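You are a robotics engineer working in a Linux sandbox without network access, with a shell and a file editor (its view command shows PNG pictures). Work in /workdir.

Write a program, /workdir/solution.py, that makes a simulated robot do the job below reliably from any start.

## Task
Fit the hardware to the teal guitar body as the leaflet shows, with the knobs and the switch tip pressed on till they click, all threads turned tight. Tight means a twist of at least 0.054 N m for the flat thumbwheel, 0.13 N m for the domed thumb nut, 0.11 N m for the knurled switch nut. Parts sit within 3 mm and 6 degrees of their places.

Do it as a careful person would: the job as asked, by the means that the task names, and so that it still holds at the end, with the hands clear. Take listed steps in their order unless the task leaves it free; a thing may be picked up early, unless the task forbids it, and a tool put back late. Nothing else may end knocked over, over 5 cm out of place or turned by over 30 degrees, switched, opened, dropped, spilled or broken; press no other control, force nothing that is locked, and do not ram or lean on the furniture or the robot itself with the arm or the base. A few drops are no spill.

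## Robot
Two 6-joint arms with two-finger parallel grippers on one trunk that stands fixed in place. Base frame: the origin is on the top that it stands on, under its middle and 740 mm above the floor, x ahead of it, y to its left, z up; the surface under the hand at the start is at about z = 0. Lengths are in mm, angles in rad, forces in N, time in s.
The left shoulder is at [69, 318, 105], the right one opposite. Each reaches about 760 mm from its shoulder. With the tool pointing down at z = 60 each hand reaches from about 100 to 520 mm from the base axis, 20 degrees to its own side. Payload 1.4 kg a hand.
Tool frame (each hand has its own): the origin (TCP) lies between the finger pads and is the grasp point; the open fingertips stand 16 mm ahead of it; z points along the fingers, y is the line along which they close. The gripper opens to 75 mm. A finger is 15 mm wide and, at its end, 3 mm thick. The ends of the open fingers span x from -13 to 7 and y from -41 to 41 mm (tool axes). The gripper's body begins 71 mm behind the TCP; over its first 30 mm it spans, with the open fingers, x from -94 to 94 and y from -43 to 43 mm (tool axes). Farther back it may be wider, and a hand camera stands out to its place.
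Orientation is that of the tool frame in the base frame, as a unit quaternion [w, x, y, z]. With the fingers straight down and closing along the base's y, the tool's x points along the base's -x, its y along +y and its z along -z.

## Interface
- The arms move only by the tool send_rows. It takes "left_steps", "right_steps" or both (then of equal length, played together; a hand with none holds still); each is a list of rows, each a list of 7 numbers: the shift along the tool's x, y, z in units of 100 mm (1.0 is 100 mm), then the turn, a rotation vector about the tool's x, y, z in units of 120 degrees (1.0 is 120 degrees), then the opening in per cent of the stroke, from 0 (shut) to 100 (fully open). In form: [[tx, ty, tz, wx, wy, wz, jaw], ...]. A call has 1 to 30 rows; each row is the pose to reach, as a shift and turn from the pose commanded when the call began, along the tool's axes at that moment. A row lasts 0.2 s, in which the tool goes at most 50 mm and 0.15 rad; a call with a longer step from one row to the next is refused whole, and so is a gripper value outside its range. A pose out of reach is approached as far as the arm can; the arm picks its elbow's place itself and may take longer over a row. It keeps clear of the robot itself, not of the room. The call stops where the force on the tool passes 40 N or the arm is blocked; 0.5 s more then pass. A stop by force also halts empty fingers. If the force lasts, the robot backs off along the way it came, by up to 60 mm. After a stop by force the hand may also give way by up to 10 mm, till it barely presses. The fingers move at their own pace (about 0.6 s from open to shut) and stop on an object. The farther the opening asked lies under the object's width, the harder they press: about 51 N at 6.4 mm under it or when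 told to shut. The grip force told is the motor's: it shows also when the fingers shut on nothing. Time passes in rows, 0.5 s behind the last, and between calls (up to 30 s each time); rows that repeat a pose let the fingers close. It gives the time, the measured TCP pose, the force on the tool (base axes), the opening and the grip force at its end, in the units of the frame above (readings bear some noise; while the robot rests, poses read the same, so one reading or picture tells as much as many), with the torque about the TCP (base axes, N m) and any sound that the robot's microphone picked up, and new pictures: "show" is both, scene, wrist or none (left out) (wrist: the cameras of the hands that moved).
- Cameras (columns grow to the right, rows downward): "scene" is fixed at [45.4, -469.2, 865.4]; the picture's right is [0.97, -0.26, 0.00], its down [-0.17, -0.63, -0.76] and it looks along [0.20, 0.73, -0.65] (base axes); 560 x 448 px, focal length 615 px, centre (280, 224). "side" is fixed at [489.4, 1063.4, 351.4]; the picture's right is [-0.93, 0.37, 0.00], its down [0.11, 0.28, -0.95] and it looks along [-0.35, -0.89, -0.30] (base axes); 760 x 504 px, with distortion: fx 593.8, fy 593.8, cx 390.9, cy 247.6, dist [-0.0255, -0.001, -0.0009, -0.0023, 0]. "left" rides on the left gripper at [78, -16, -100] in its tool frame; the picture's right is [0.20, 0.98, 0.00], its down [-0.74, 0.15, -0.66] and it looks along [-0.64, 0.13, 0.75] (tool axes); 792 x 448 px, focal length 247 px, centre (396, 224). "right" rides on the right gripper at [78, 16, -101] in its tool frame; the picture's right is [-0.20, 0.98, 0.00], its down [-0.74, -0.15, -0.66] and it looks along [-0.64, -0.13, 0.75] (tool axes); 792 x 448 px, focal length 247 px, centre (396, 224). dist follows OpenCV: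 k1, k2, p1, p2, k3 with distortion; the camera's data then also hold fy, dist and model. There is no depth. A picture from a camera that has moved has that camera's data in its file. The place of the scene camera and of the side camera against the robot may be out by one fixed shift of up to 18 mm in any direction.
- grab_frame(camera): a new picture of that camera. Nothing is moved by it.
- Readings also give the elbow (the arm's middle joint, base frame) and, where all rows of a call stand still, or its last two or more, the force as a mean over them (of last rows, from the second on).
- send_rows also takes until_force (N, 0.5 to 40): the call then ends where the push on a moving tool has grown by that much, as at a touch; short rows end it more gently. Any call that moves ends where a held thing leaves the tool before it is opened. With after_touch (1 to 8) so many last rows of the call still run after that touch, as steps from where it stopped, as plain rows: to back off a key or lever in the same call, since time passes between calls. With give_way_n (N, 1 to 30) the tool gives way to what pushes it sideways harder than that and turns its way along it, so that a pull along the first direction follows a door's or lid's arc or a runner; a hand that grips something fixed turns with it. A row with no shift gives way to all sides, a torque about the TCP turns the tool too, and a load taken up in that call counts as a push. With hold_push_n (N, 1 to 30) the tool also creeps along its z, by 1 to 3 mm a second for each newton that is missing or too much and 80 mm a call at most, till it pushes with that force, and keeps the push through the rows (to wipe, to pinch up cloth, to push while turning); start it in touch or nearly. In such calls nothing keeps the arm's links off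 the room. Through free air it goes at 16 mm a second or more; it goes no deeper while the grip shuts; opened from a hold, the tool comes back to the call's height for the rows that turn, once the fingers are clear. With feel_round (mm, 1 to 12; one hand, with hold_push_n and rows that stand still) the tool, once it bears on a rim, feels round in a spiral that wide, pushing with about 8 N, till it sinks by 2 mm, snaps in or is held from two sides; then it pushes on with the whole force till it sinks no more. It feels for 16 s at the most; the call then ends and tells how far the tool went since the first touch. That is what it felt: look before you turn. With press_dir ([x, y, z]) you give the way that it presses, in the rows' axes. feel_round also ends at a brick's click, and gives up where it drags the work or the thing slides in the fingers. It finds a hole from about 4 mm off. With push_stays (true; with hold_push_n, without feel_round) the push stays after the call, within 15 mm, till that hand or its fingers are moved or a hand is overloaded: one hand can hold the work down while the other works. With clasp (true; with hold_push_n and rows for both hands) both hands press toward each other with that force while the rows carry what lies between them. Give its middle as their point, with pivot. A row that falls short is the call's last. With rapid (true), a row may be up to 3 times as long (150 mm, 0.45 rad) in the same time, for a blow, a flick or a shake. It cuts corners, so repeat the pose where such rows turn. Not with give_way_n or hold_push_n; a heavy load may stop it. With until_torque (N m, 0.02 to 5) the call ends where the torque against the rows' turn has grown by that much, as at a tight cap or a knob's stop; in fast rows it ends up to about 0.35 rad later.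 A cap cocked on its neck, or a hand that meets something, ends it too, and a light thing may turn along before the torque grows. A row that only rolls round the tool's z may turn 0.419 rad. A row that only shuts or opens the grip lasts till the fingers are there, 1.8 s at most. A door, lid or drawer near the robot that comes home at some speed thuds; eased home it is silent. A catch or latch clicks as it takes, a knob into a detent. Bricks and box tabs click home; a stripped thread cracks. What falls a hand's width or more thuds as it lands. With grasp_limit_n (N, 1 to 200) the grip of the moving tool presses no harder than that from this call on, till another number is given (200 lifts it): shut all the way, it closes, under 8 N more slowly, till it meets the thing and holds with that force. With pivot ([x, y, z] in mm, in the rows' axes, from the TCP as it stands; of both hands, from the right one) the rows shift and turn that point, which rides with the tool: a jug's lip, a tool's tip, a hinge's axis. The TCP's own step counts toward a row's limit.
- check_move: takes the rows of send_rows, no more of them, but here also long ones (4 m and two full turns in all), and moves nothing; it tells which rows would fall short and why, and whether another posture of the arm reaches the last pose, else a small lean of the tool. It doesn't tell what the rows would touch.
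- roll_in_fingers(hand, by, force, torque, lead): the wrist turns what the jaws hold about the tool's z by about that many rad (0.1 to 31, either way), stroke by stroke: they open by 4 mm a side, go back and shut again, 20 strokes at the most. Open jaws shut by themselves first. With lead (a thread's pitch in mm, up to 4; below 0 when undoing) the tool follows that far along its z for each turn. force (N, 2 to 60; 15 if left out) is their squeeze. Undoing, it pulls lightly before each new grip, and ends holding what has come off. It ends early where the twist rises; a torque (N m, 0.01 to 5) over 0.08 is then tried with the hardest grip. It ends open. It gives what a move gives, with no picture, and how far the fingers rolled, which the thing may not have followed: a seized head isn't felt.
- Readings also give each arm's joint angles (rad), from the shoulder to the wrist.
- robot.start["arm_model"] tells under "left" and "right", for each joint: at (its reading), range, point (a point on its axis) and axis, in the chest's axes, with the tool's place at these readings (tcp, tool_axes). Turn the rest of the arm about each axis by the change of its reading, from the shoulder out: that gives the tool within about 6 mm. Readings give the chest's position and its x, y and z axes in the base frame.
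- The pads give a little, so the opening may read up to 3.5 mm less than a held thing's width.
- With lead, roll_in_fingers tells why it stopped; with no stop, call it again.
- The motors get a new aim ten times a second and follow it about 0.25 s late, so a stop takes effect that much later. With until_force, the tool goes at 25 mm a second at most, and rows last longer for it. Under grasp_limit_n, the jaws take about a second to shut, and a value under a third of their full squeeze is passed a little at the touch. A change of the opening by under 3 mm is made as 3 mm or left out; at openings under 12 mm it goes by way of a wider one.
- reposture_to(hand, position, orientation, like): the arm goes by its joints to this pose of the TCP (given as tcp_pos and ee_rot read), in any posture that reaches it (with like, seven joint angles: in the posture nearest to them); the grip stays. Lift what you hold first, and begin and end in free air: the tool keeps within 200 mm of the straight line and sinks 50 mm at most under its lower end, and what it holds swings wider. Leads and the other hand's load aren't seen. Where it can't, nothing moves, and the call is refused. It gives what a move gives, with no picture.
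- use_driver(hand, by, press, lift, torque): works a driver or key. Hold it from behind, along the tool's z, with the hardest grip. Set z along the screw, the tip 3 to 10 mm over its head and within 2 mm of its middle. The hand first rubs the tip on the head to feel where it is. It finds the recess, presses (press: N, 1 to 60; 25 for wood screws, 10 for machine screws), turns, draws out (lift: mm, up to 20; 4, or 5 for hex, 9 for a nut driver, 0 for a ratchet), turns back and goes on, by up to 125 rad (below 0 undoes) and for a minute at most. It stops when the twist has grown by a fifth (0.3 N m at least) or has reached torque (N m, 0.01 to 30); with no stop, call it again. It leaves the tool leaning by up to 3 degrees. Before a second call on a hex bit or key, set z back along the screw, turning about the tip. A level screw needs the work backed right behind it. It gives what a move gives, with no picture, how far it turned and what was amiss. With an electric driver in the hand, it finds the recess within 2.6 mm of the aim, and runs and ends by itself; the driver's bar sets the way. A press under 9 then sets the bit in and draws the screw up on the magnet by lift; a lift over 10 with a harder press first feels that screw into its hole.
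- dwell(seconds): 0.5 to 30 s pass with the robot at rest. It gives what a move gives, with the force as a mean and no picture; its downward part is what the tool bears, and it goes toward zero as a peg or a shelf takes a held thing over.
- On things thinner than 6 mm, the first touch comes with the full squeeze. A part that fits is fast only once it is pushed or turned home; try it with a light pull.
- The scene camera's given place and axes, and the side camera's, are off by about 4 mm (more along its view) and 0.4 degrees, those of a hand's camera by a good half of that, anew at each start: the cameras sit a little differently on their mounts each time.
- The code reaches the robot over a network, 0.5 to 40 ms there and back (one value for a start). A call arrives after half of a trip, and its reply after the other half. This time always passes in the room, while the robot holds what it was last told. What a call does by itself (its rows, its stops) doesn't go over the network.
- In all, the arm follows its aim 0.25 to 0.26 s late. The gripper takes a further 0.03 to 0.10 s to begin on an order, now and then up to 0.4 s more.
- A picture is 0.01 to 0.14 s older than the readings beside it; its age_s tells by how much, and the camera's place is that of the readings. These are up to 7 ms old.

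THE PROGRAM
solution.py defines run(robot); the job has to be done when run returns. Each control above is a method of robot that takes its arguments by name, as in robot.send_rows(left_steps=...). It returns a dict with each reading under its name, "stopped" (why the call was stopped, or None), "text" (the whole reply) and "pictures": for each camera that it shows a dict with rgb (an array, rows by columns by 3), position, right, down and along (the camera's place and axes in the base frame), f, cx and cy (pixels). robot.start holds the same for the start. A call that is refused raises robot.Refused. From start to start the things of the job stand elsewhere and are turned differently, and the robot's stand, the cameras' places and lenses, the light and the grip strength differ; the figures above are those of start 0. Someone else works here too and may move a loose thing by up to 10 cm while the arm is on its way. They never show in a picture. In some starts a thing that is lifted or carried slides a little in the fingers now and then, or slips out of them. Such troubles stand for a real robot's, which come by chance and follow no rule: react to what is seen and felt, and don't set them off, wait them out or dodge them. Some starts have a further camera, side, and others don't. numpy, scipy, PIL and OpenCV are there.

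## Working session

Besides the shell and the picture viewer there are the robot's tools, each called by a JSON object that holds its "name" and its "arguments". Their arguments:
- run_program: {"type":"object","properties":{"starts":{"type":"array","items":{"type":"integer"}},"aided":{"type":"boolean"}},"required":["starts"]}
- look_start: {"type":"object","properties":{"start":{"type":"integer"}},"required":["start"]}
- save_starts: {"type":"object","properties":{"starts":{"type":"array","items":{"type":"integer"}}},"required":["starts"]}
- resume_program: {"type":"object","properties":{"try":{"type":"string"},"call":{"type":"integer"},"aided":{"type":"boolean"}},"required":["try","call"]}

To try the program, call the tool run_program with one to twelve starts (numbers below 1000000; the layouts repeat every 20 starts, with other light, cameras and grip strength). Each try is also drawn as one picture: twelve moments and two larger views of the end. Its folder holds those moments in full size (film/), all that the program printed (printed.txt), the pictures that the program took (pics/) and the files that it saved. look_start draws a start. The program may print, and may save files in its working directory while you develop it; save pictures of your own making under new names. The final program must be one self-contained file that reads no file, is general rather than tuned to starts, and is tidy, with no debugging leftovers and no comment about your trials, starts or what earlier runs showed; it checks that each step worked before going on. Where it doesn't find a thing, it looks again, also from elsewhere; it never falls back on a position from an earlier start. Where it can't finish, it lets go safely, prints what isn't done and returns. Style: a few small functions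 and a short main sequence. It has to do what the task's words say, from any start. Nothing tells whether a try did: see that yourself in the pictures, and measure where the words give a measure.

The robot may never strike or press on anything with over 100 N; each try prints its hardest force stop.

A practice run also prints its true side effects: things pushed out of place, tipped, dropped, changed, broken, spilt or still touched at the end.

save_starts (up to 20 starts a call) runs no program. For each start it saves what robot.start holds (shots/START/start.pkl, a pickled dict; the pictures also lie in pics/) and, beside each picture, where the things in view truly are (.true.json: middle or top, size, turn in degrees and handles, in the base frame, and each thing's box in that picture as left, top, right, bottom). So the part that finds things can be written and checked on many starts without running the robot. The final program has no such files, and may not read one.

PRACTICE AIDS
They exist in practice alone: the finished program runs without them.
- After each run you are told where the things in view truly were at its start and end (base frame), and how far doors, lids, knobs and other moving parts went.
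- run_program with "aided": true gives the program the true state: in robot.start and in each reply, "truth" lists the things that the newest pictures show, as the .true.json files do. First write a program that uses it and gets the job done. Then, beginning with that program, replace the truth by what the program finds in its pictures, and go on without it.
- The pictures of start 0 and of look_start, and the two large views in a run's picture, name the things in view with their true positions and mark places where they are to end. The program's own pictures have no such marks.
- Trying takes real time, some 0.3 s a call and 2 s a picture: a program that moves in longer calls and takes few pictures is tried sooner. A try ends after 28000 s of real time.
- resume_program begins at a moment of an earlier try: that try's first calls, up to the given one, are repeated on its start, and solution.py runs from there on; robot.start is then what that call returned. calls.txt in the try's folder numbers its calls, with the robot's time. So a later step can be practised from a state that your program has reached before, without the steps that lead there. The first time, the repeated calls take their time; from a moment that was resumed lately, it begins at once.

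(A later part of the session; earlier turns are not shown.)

View /workdir/view/last.png

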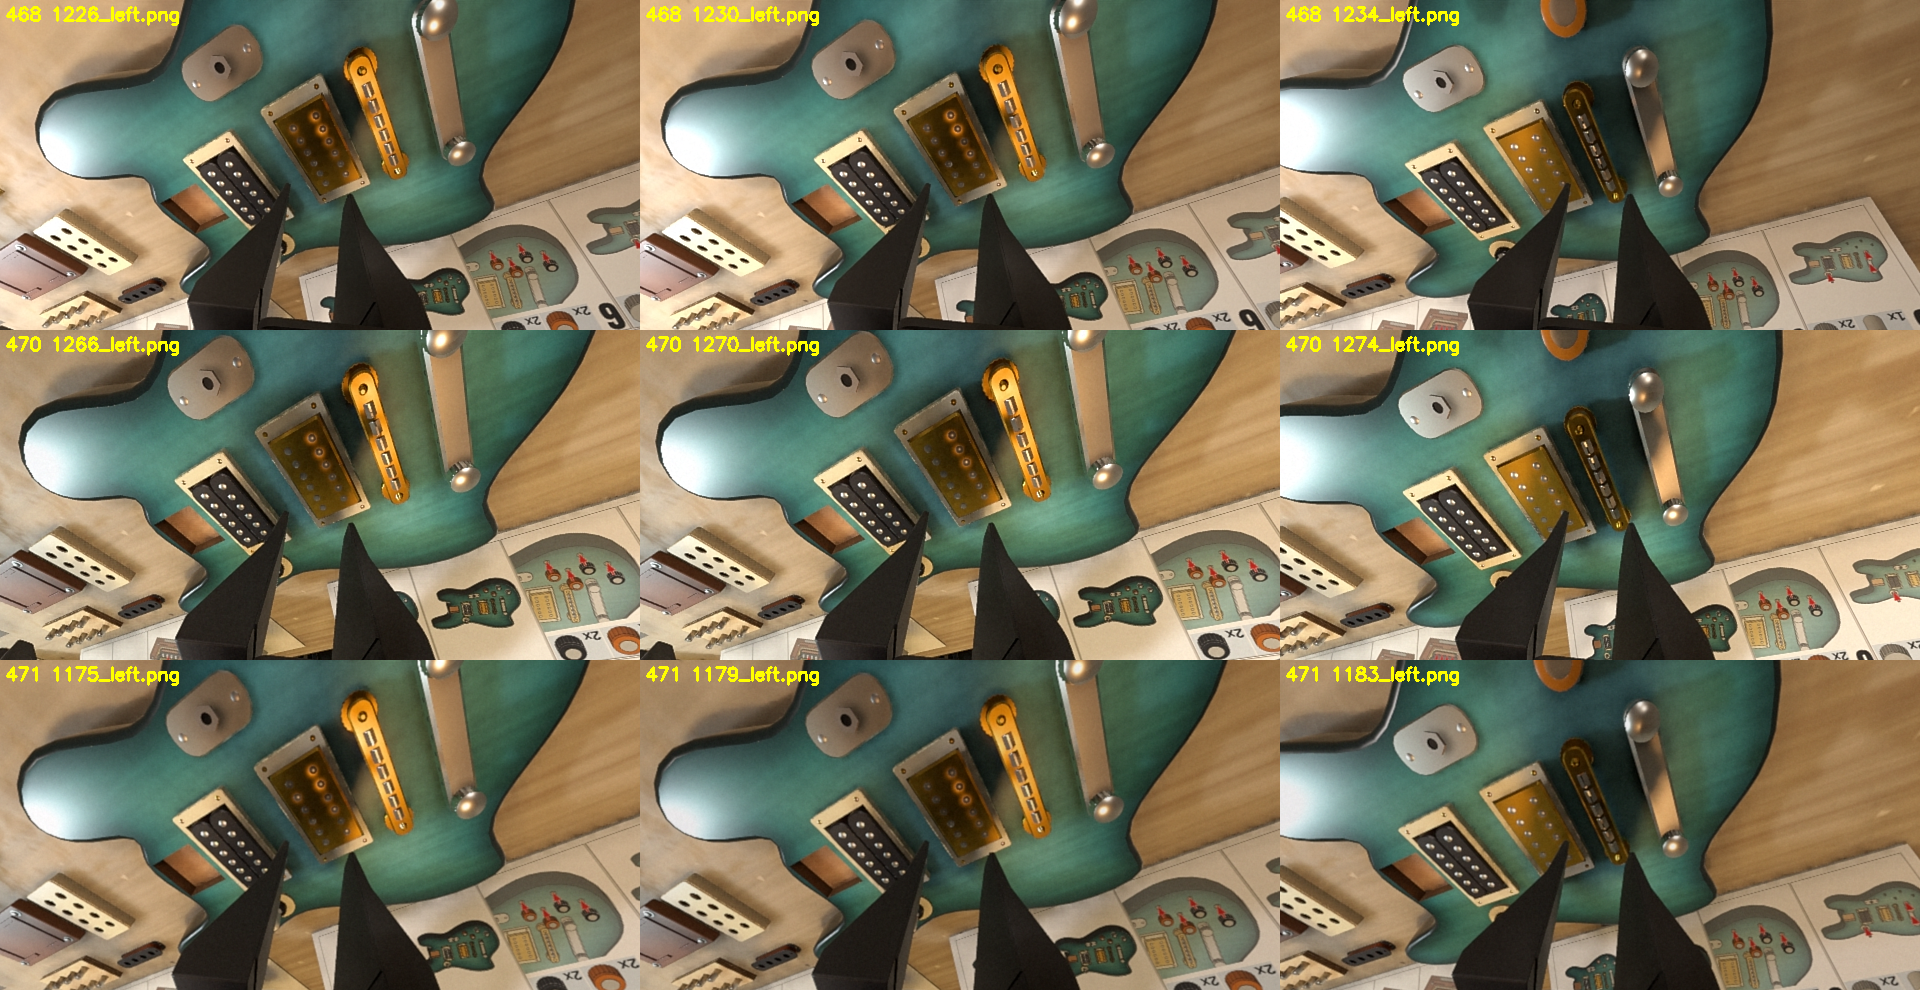

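```bash
cd /workdir; grep -n "^# ----" solution.py; sed -n 1270,1658p solution.py
```

```text
31:# ------------------------------------------------------------------ poses
101:# ------------------------------------------------------------------ shapes
312:# ------------------------------------------------------------------ fitting shapes to pictures
499:# ------------------------------------------------------------------ arms
787:# ------------------------------------------------------------------ the body, and calibration by it
886:# ------------------------------------------------------------------ finding loose parts
998:# ------------------------------------------------------------------ fetching parts
1325:# ------------------------------------------------------------------ fitting parts to the body
1540:# ------------------------------------------------------------------ the job
    shunned = bench.loose + [part for part in bench.awkward if part.kind is kind]
    free = np.hstack([bench.from_body(soles[:, :len(sole)]), *(part.distance(soles) for part in shunned)]).min(1)
    farthest = np.max([norm(poses[:, :2, 3] - arm.foot, axis=1) for arm in arms], axis=0)
    return poses[[k for k in np.argsort(abs(farthest - 280) / 20 - np.minimum(free, 35)) if free[k] > 12]]


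def resting_pose(bench, giver, taker, lean):
    """The pose of a hand for standing its load on a free spot, from which an arm can take it well; or else for
    putting it back. A part that had fallen over is stood on an edge, so that it drops on to its next side."""
    kind, held = giver.load.kind, giver.load.pose
    for stance, pose in itertools.product([*ways_to_right(kind, held), shift()], free_spots(bench, kind, (giver, taker))):
        hand = pose @ stance @ inv(held)
        if (giver.joints_for(hand) is not None and bench.room(giver.underside(hand, opening_for(kind))) > 8
                and giver.berth(hand) == BERTH and good_grip(bench, taker, Part(kind, pose), lean) is not None):
            return shift(z=giver.table) @ hand
    return giver.taken


def hand_over(bench, giver, taker, lean=0):
    """Set a held part down for an arm to take."""
    kind, hand = giver.load.kind, resting_pose(bench, giver, taker, lean)
    giver.go_over(hand)
    giver.move(poised(hand, HOVER), shift(z=10) @ hand)
    for force in (5, 8, 11):
        giver.press(force, 6)
        if giver.hand[2, 3] < hand[2, 3] + 3:
            break
    pose = giver.hand @ giver.load.pose
    let_go(giver, kind.size[1] + 9)
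    if tilt(pose) > 30:
        look_round(bench, giver, kind, pose[:3, 0] * (1 if kind.tipped == 180 else -1))
    else:
        bench.loose.insert(0, Part(kind, upright(pose)))


def fetch(bench, arm, kind, lean):
    """Get an upright part into a hand that is tipped back by lean, by way of a better spot if need be."""
    for _ in range(4):
        part = find(bench, kind)
        taker = bench.arms[0] if part.kind.tipped else arm
        taker.get_ready(opening_for(part.kind))
        giver, hand = taker, good_grip(bench, taker, part, lean)
        if hand is None:
            giver, hand = any_grip(bench, part)
            take(bench, giver, part, hand)
            bench.awkward.append(part)
        else:
            take(bench, taker, part, hand, part.kind.grip)
            if not part.kind.tipped:
                arm.load.pose = see_load(arm, arm.look(), 2.2)
                return
        hand_over(bench, giver, taker, lean)
    raise Trouble(f'the {kind.name} is not ready to be taken')


# ------------------------------------------------------------------ fitting parts to the body

FIRST_TURN = 120
SCREW_LEAN = 12.0     # brings the wrist over the fingertips, so that the arm stays still while the hand turns
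SCREW_REACH = 445.0   # further out, the hand wanders as it turns


def see_body(bench, arm, covered=()):
    """Bring the body's pose up to date by a look at its features, of which parts may cover some."""
    view = arm.look()
    hidden = view.hidden.copy()
    if arm.load:
        view.hide([arm.load.kind.volume()], inv(arm.mount) @ arm.load.pose)
    screens = [apply(part.pose, part.kind.volume()) for part in [*bench.fitted.values(), *covered]]
    guess = inv(view.camera) @ shift(*bench.body[:2, 3], BODY_HEIGHT) @ turn(bearing(bench.body[:3, 0]))
    fit = view.fit(CAVITIES + PEGS, guess, spread(3, 3, 1.5, 0.5, 1), (8, 6, 4, 3, 2, 2), screens, True)
    if fit.support < 0.5:
        fit = max(fit, fit_body(view, spot_body(view), screens), key=lambda fit: fit.support)
    if fit.support < 0.4 or fit.edges < 25:
        raise Trouble('the body is not seen clearly')
    bench.body, view.hidden = view.camera @ fit.pose, hidden
    return view


def placing(bench, arm, step, held):
    """How easily an arm puts a part in its place, and the turn of the part about the vertical that suits it best."""
    yaws = np.arange(0, 360, 12 if step.kind.round else 180)
    ease = np.full(len(yaws), -1.0)
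    for k, yaw in enumerate(yaws):
        hand = bench.body @ step.pose(step.entry + 5) @ turn(yaw) @ inv(held)
        out = hand[:2, 3] - arm.foot
        joints = arm.joints_for(hand) if hand[:2, 0] @ out > -0.5 * norm(out) and norm(out) < 560 else None
        if joints is not None:
            ease[k] = min((joints - arm.limits[:, 0]).min(), (arm.limits[:, 1] - joints).min())
    if step.starts_on_top:
        ease = np.min([np.roll(ease, k) for k in range(FIRST_TURN // 12 + 1)], axis=0)
    return ease.max(), yaws[ease.argmax()]


def choose_arm(bench, step):
    """The arm for a step, and how far its hand has to be tipped back to reach."""
    place = apply(bench.body, [*step.at, 0])[:2]
    arms = sorted(bench.arms, key=lambda arm: max(norm(place - arm.foot), SCREW_REACH) if step.torque else 0)
    for lean, arm in itertools.product((0, SCREW_LEAN, 20), arms):
        if placing(bench, arm, step, inv(shift(z=step.kind.grip) @ leant(lean)))[0] > 0.06:
            return arm, lean
    raise Trouble(f'the place of the {step.kind.name} is out of reach')


def load_on_body(bench, arm, step):
    """Where the held part is, from its place on the body's top."""
    return (inv(bench.body @ step.pose(0)) @ arm.hand @ arm.load.pose)[:3, 3]


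def catches(bench, arm, step):
    """Start a held nut on its thread, and try it with a light pull; a longer one if it has hardly gone in."""
    axis = shift(*(arm.hand @ arm.load.pose)[:3, 3])
    poses = [axis @ turn(-angle) @ inv(axis) @ arm.hand for angle in range(8, FIRST_TURN + 1, 8)]
    arm.move(*poses, **arm.bearing_down(3))
    see_body(bench, arm)
    before = load_on_body(bench, arm, step)
    arm.move(shift(z=14 if before[2] < step.entry - 0.6 else 23) @ arm.hand, step=3.6)
    see_body(bench, arm)
    return load_on_body(bench, arm, step)[2] - before[2] < 2.2


def goes_on(bench, arm, step):
    """Whether a part that has been set down on its place has found its peg or cavity."""
    depth = step.entry - load_on_body(bench, arm, step)[2]
    if step.starts_on_top:
        return depth > -1.3 and catches(bench, arm, step)
    if step.clicks or not 1 < depth < 3.5:
        return depth > 1
    arm.press(5, 4)
    return step.entry - load_on_body(bench, arm, step)[2] > 3.5


def likeliest_offset(misses, play):
    """Where a part with some play most likely goes on, from where it is seen to belong, after some misses."""
    grid = np.array(list(itertools.product(span(4), repeat=2)))
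    belief = (1 + norm(grid, axis=1) ** 2) ** -2
    for miss in misses:
        belief *= 1 - 0.9 * np.exp(-(norm(grid - miss, axis=1) / play) ** 4)
    return grid[(np.exp(-norm(grid[:, None] - grid, axis=2) ** 2 / 1.6) @ belief).argmax()]


def insert(bench, arm, step):
    """Carry the held part to its place, and try till it goes on there."""
    yaw = placing(bench, arm, step, arm.load.pose)[1]
    misses, play = [], 0.45 if step.kind is JACK else 1.1

    def aim():
        place = bench.body @ step.pose(step.entry + 3) @ shift(*likeliest_offset(misses, play))
        return place @ turn(yaw) @ inv(arm.load.pose)

    def sight():
        see_load(arm, see_body(bench, arm))

    arm.go_over(aim())
    arm.load.pose = see_load(arm, see_body(bench, arm), 1.5)
    while len(misses) < 12:
        arm.steer(aim, sight)
        Arm.clicked = False
        arm.press(4, 4)
        see_body(bench, arm)
        offset = load_on_body(bench, arm, step)[:2]
        if goes_on(bench, arm, step):
            return
        misses.append(offset)
    raise Trouble(f'the {step.kind.name} does not go on')


def lower(bench, arm, step):
    """Let a part down as far as the hand can go with it."""
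    for _ in range(4):
        before = load_on_body(bench, arm, step)[2]
        if before < max(step.seat, -step.kind.grip) + 2 or arm.clicked:
            return
        arm.press(5, int(np.clip((before - step.seat) / 2, 3, 10)))
        if before - load_on_body(bench, arm, step)[2] < 1:
            return


def click_on(arm, shoves):
    """Press ever harder, till there is a click."""
    for force in (9, 15, 22, 30, 30):
        if not arm.clicked:
            arm.press(force, 6)
    with contextlib.suppress(Trouble):
        for _ in range(shoves):
            if not arm.clicked:
                arm.move(shift(z=-8) @ arm.hand, step=2)
    arm.press(2, 8)


def press_home(bench, arm, step):
    """Press on the top of a part that stands on its place, with the fingertips."""
    kind = step.kind
    arm.opening = {RING: 40, WASHER: 20}.get(kind, 0)
    under = shift(z=-kind.size[2])
    yaw = placing(bench, arm, step, under @ leant(-SCREW_LEAN))[1]
    arm.go_over(bench.body @ step.pose(0) @ turn(yaw))
    see_body(bench, arm)
    hand = step.pose(step.entry + 3) @ turn(yaw) @ inv(under) @ leant(SCREW_LEAN)
    arm.steer(lambda: bench.body @ hand, lambda: see_body(bench, arm))
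    arm.press(8, 9)
    if step.clicks:
        click_on(arm, shoves=3)
    let_go(arm, arm.opening)


def stroke_of(bench, arm, step):
    """The longest clockwise series of hand poses round a nut that an arm can go through."""
    centre = apply(bench.body, [*step.at, step.seat + 0.3 * step.kind.size[2] + 0.7])
    outward = bearing(centre[:2] - arm.foot)
    poses = [shift(*centre) @ turn(outward - roll) @ leant(SCREW_LEAN) for roll in span(112, 16)]
    runs = itertools.groupby(poses, key=lambda pose: arm.joints_for(pose, 0.025) is not None)
    stroke = max((list(run) for reachable, run in runs if reachable), key=len, default=[])
    if len(stroke) < 4:
        raise Trouble(f'the place of the {step.kind.name} is out of reach')
    return stroke


def screw(bench, arm, step):
    """Run a nut down its thread, stroke by stroke, till it is tight."""
    nut, turned, stops = Part(step.kind, step.pose(step.seat + 2)), 0, 0
    arm.load = None
    while turned < 10 * 360:
        stroke = stroke_of(bench, arm, step)
        here = np.argmin([norm(untwist(inv(pose) @ arm.hand)[3:]) for pose in stroke])
        arm.set_fingers(step.kind.size[1] + 11)
        arm.move(*[shift(z=3) @ pose for pose in stroke[here:0:-1]], stroke[0], rapid=True)
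        see_body(bench, arm, [nut])
        stroke = stroke_of(bench, arm, step)
        for _ in range(3):
            off = (inv(stroke[0]) @ arm.hand)[:3, 3]
            if norm(off[:2]) > 10:
                raise Trouble(f'the fingers have strayed from the {step.kind.name}')
            if (abs(off) < [2.5, 3, 1.3]).all():
                break
            arm.move(stroke[0], step=1.5)
        arm.set_fingers(0)
        if abs(arm.gap + 1.5 - step.kind.size[1]) > 3.5:
            raise Trouble(f'the {step.kind.name} came off')
        before = arm.joints[5]
        arm.move(*stroke[1:], rapid=True, until_torque=1.6 * step.torque + 0.05)
        last = np.degrees(abs(arm.joints[5] - before))
        turned, stops = turned + last, stops + 1 if arm.reply['stopped'] else 0
        if stops > 1 and last < 30:
            return
    raise Trouble(f'the {step.kind.name} does not get tight')


def screw_again(bench, arm, step):
    """Come down round a nut that is on its thread, and screw it tight."""
    arm.opening = step.kind.size[1] + 11
    arm.go_over(stroke_of(bench, arm, step)[0])
    see_body(bench, arm)
    arm.steer(lambda: stroke_of(bench, arm, step)[0], lambda: see_body(bench, arm))
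    screw(bench, arm, step)
    let_go(arm, step.kind.size[1] + 9)


def seen_height(bench, view, step):
    """How well a view shows a part on its place, and at what height."""
    kind, found = step.kind, []
    play = 0.3 if kind.round else 0.7
    for height in np.arange(step.seat, step.entry + 3, 2.5):
        shape = [np.maximum(solid, [-999, -999, -height]) for solid in kind.shape]
        guess = inv(view.camera) @ bench.body @ step.pose(height)
        pose = view.fit(shape, guess, spread(play, play, 1.5, 1, 0.01 if kind.round else 1), (3, 2, 2)).pose
        found.append((view.agreement(shape, pose).mean(), (inv(bench.body) @ view.camera @ pose)[2, 3]))
    return max(found)


# ------------------------------------------------------------------ the job

def put_on(bench, arm, step):
    """Put the held part on its place and make it fast there."""
    insert(bench, arm, step)
    bench.fitted[step] = Part(step.kind, step.pose(step.seat))
    try:
        if not step.starts_on_top:
            lower(bench, arm, step)
        if step.clicks:
            click_on(arm, shoves=1)
        if step.torque:
            screw(bench, arm, step)
    finally:
        let_go(arm, step.kind.size[1] + 9)


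def hover(bench, arm, step, roll):
    place = apply(bench.body, [*step.at, 0])[:2]
    arm.go_over(shift(*place) @ turn(bearing(place - arm.foot) + roll))


def inspect(bench, arm, step):
    """The height at which a part stands on its place. A doubtful look is repeated from other sides."""
    looks = [seen_height(bench, see_body(bench, arm), step)]
    for roll in (50, -50):
        match, height = looks[-1]
        if match > 0.6 and height < step.seat + 3:
            return height
        hover(bench, arm, step, roll)
        looks.append(seen_height(bench, see_body(bench, arm), step))
    match, height = max(looks)
    if match < 0.5:
        del bench.fitted[step]
        look_round(bench, arm, step.kind)
        raise Trouble(f'the {step.kind.name} is not on its place')
    return height


def is_home(bench, arm, step):
    return inspect(bench, arm, step) < step.seat + 3 and (arm.clicked or not step.clicks)


def fit_part(bench, step):
    """Do one step of the leaflet, or what is left of it, and check it."""
    arm, lean = choose_arm(bench, step)
    if step in bench.fitted:
        hover(bench, arm, step, 0)
        if is_home(bench, arm, step) and not step.torque:
            return
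        (screw_again if step.torque else press_home)(bench, arm, step)
    else:
        if not arm.load:
            fetch(bench, arm, step.kind, lean)
        put_on(bench, arm, step)
    if not is_home(bench, arm, step):
        raise Trouble(f'the {step.kind.name} is not home')


def free_hands(bench):
    """Stand on the bench what a hand still holds, and open the fingers."""
    for arm in bench.arms:
        if arm.load:
            arm.set_fingers(0)
        if arm.load and arm.gap > 2:
            hand_over(bench, arm, arm)
        elif arm.load:
            kind, arm.load = arm.load.kind, None
            look_round(bench, arm, kind)
        elif arm.opening == 0:
            let_go(arm, min(arm.gap + 9, STROKE))


def persist(action, tries):
    """Do something, and begin it anew as long as it runs into trouble."""
    for _ in range(tries):
        try:
            return action()
        except Trouble as trouble:
            reason = trouble
    raise Lost(reason)


def do_step(bench, step):
    free_hands(bench)
    fit_part(bench, step)


def set_up(arms):
    """Find the body, the leaflet behind it and the parts."""
    body = study_body(arms[::-1], find_body(arms))
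    bench = Bench(arms, body, body @ LEAFLET_FOOT)
    survey(bench, KINDS, 0)
    return bench


def withdraw(arms, bench):
    """Put down what is still held, and take the hands clear."""
    with contextlib.suppress(Lost):
        if bench:
            persist(lambda: free_hands(bench), 3)
    for move in [arm.rise for arm in arms] + [arm.park for arm in arms]:
        with contextlib.suppress(Lost):
            persist(move, 3)


def run(robot):
    arms = [Arm(robot, 'left'), Arm(robot, 'right')]
    arms[0].partner, arms[1].partner = arms[::-1]
    bench, done = None, set()
    try:
        bench = persist(lambda: set_up(arms), 2)
        for step in LEAFLET + CHECKED_AGAIN:
            done.discard(step)
            persist(lambda: do_step(bench, step), 16)
            done.add(step)
    except Lost as reason:
        print(f'Stopped because {reason}. Not fitted:', ', '.join(step.kind.name for step in LEAFLET if step not in done))
    withdraw(arms, bench)
```

```bash
cd /workdir/runs; python3 - <<'E'
import cv2,numpy as np
t=[cv2.imread(f'061_start{s}/film.png')[600:1000] for s in (468,470,471)]
cv2.imwrite('/workdir/view/ends.png',np.vstack(t))
E
cp /workdir/solution.py /workdir/solution_clean_v13.py
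```

```text
(no output)
```

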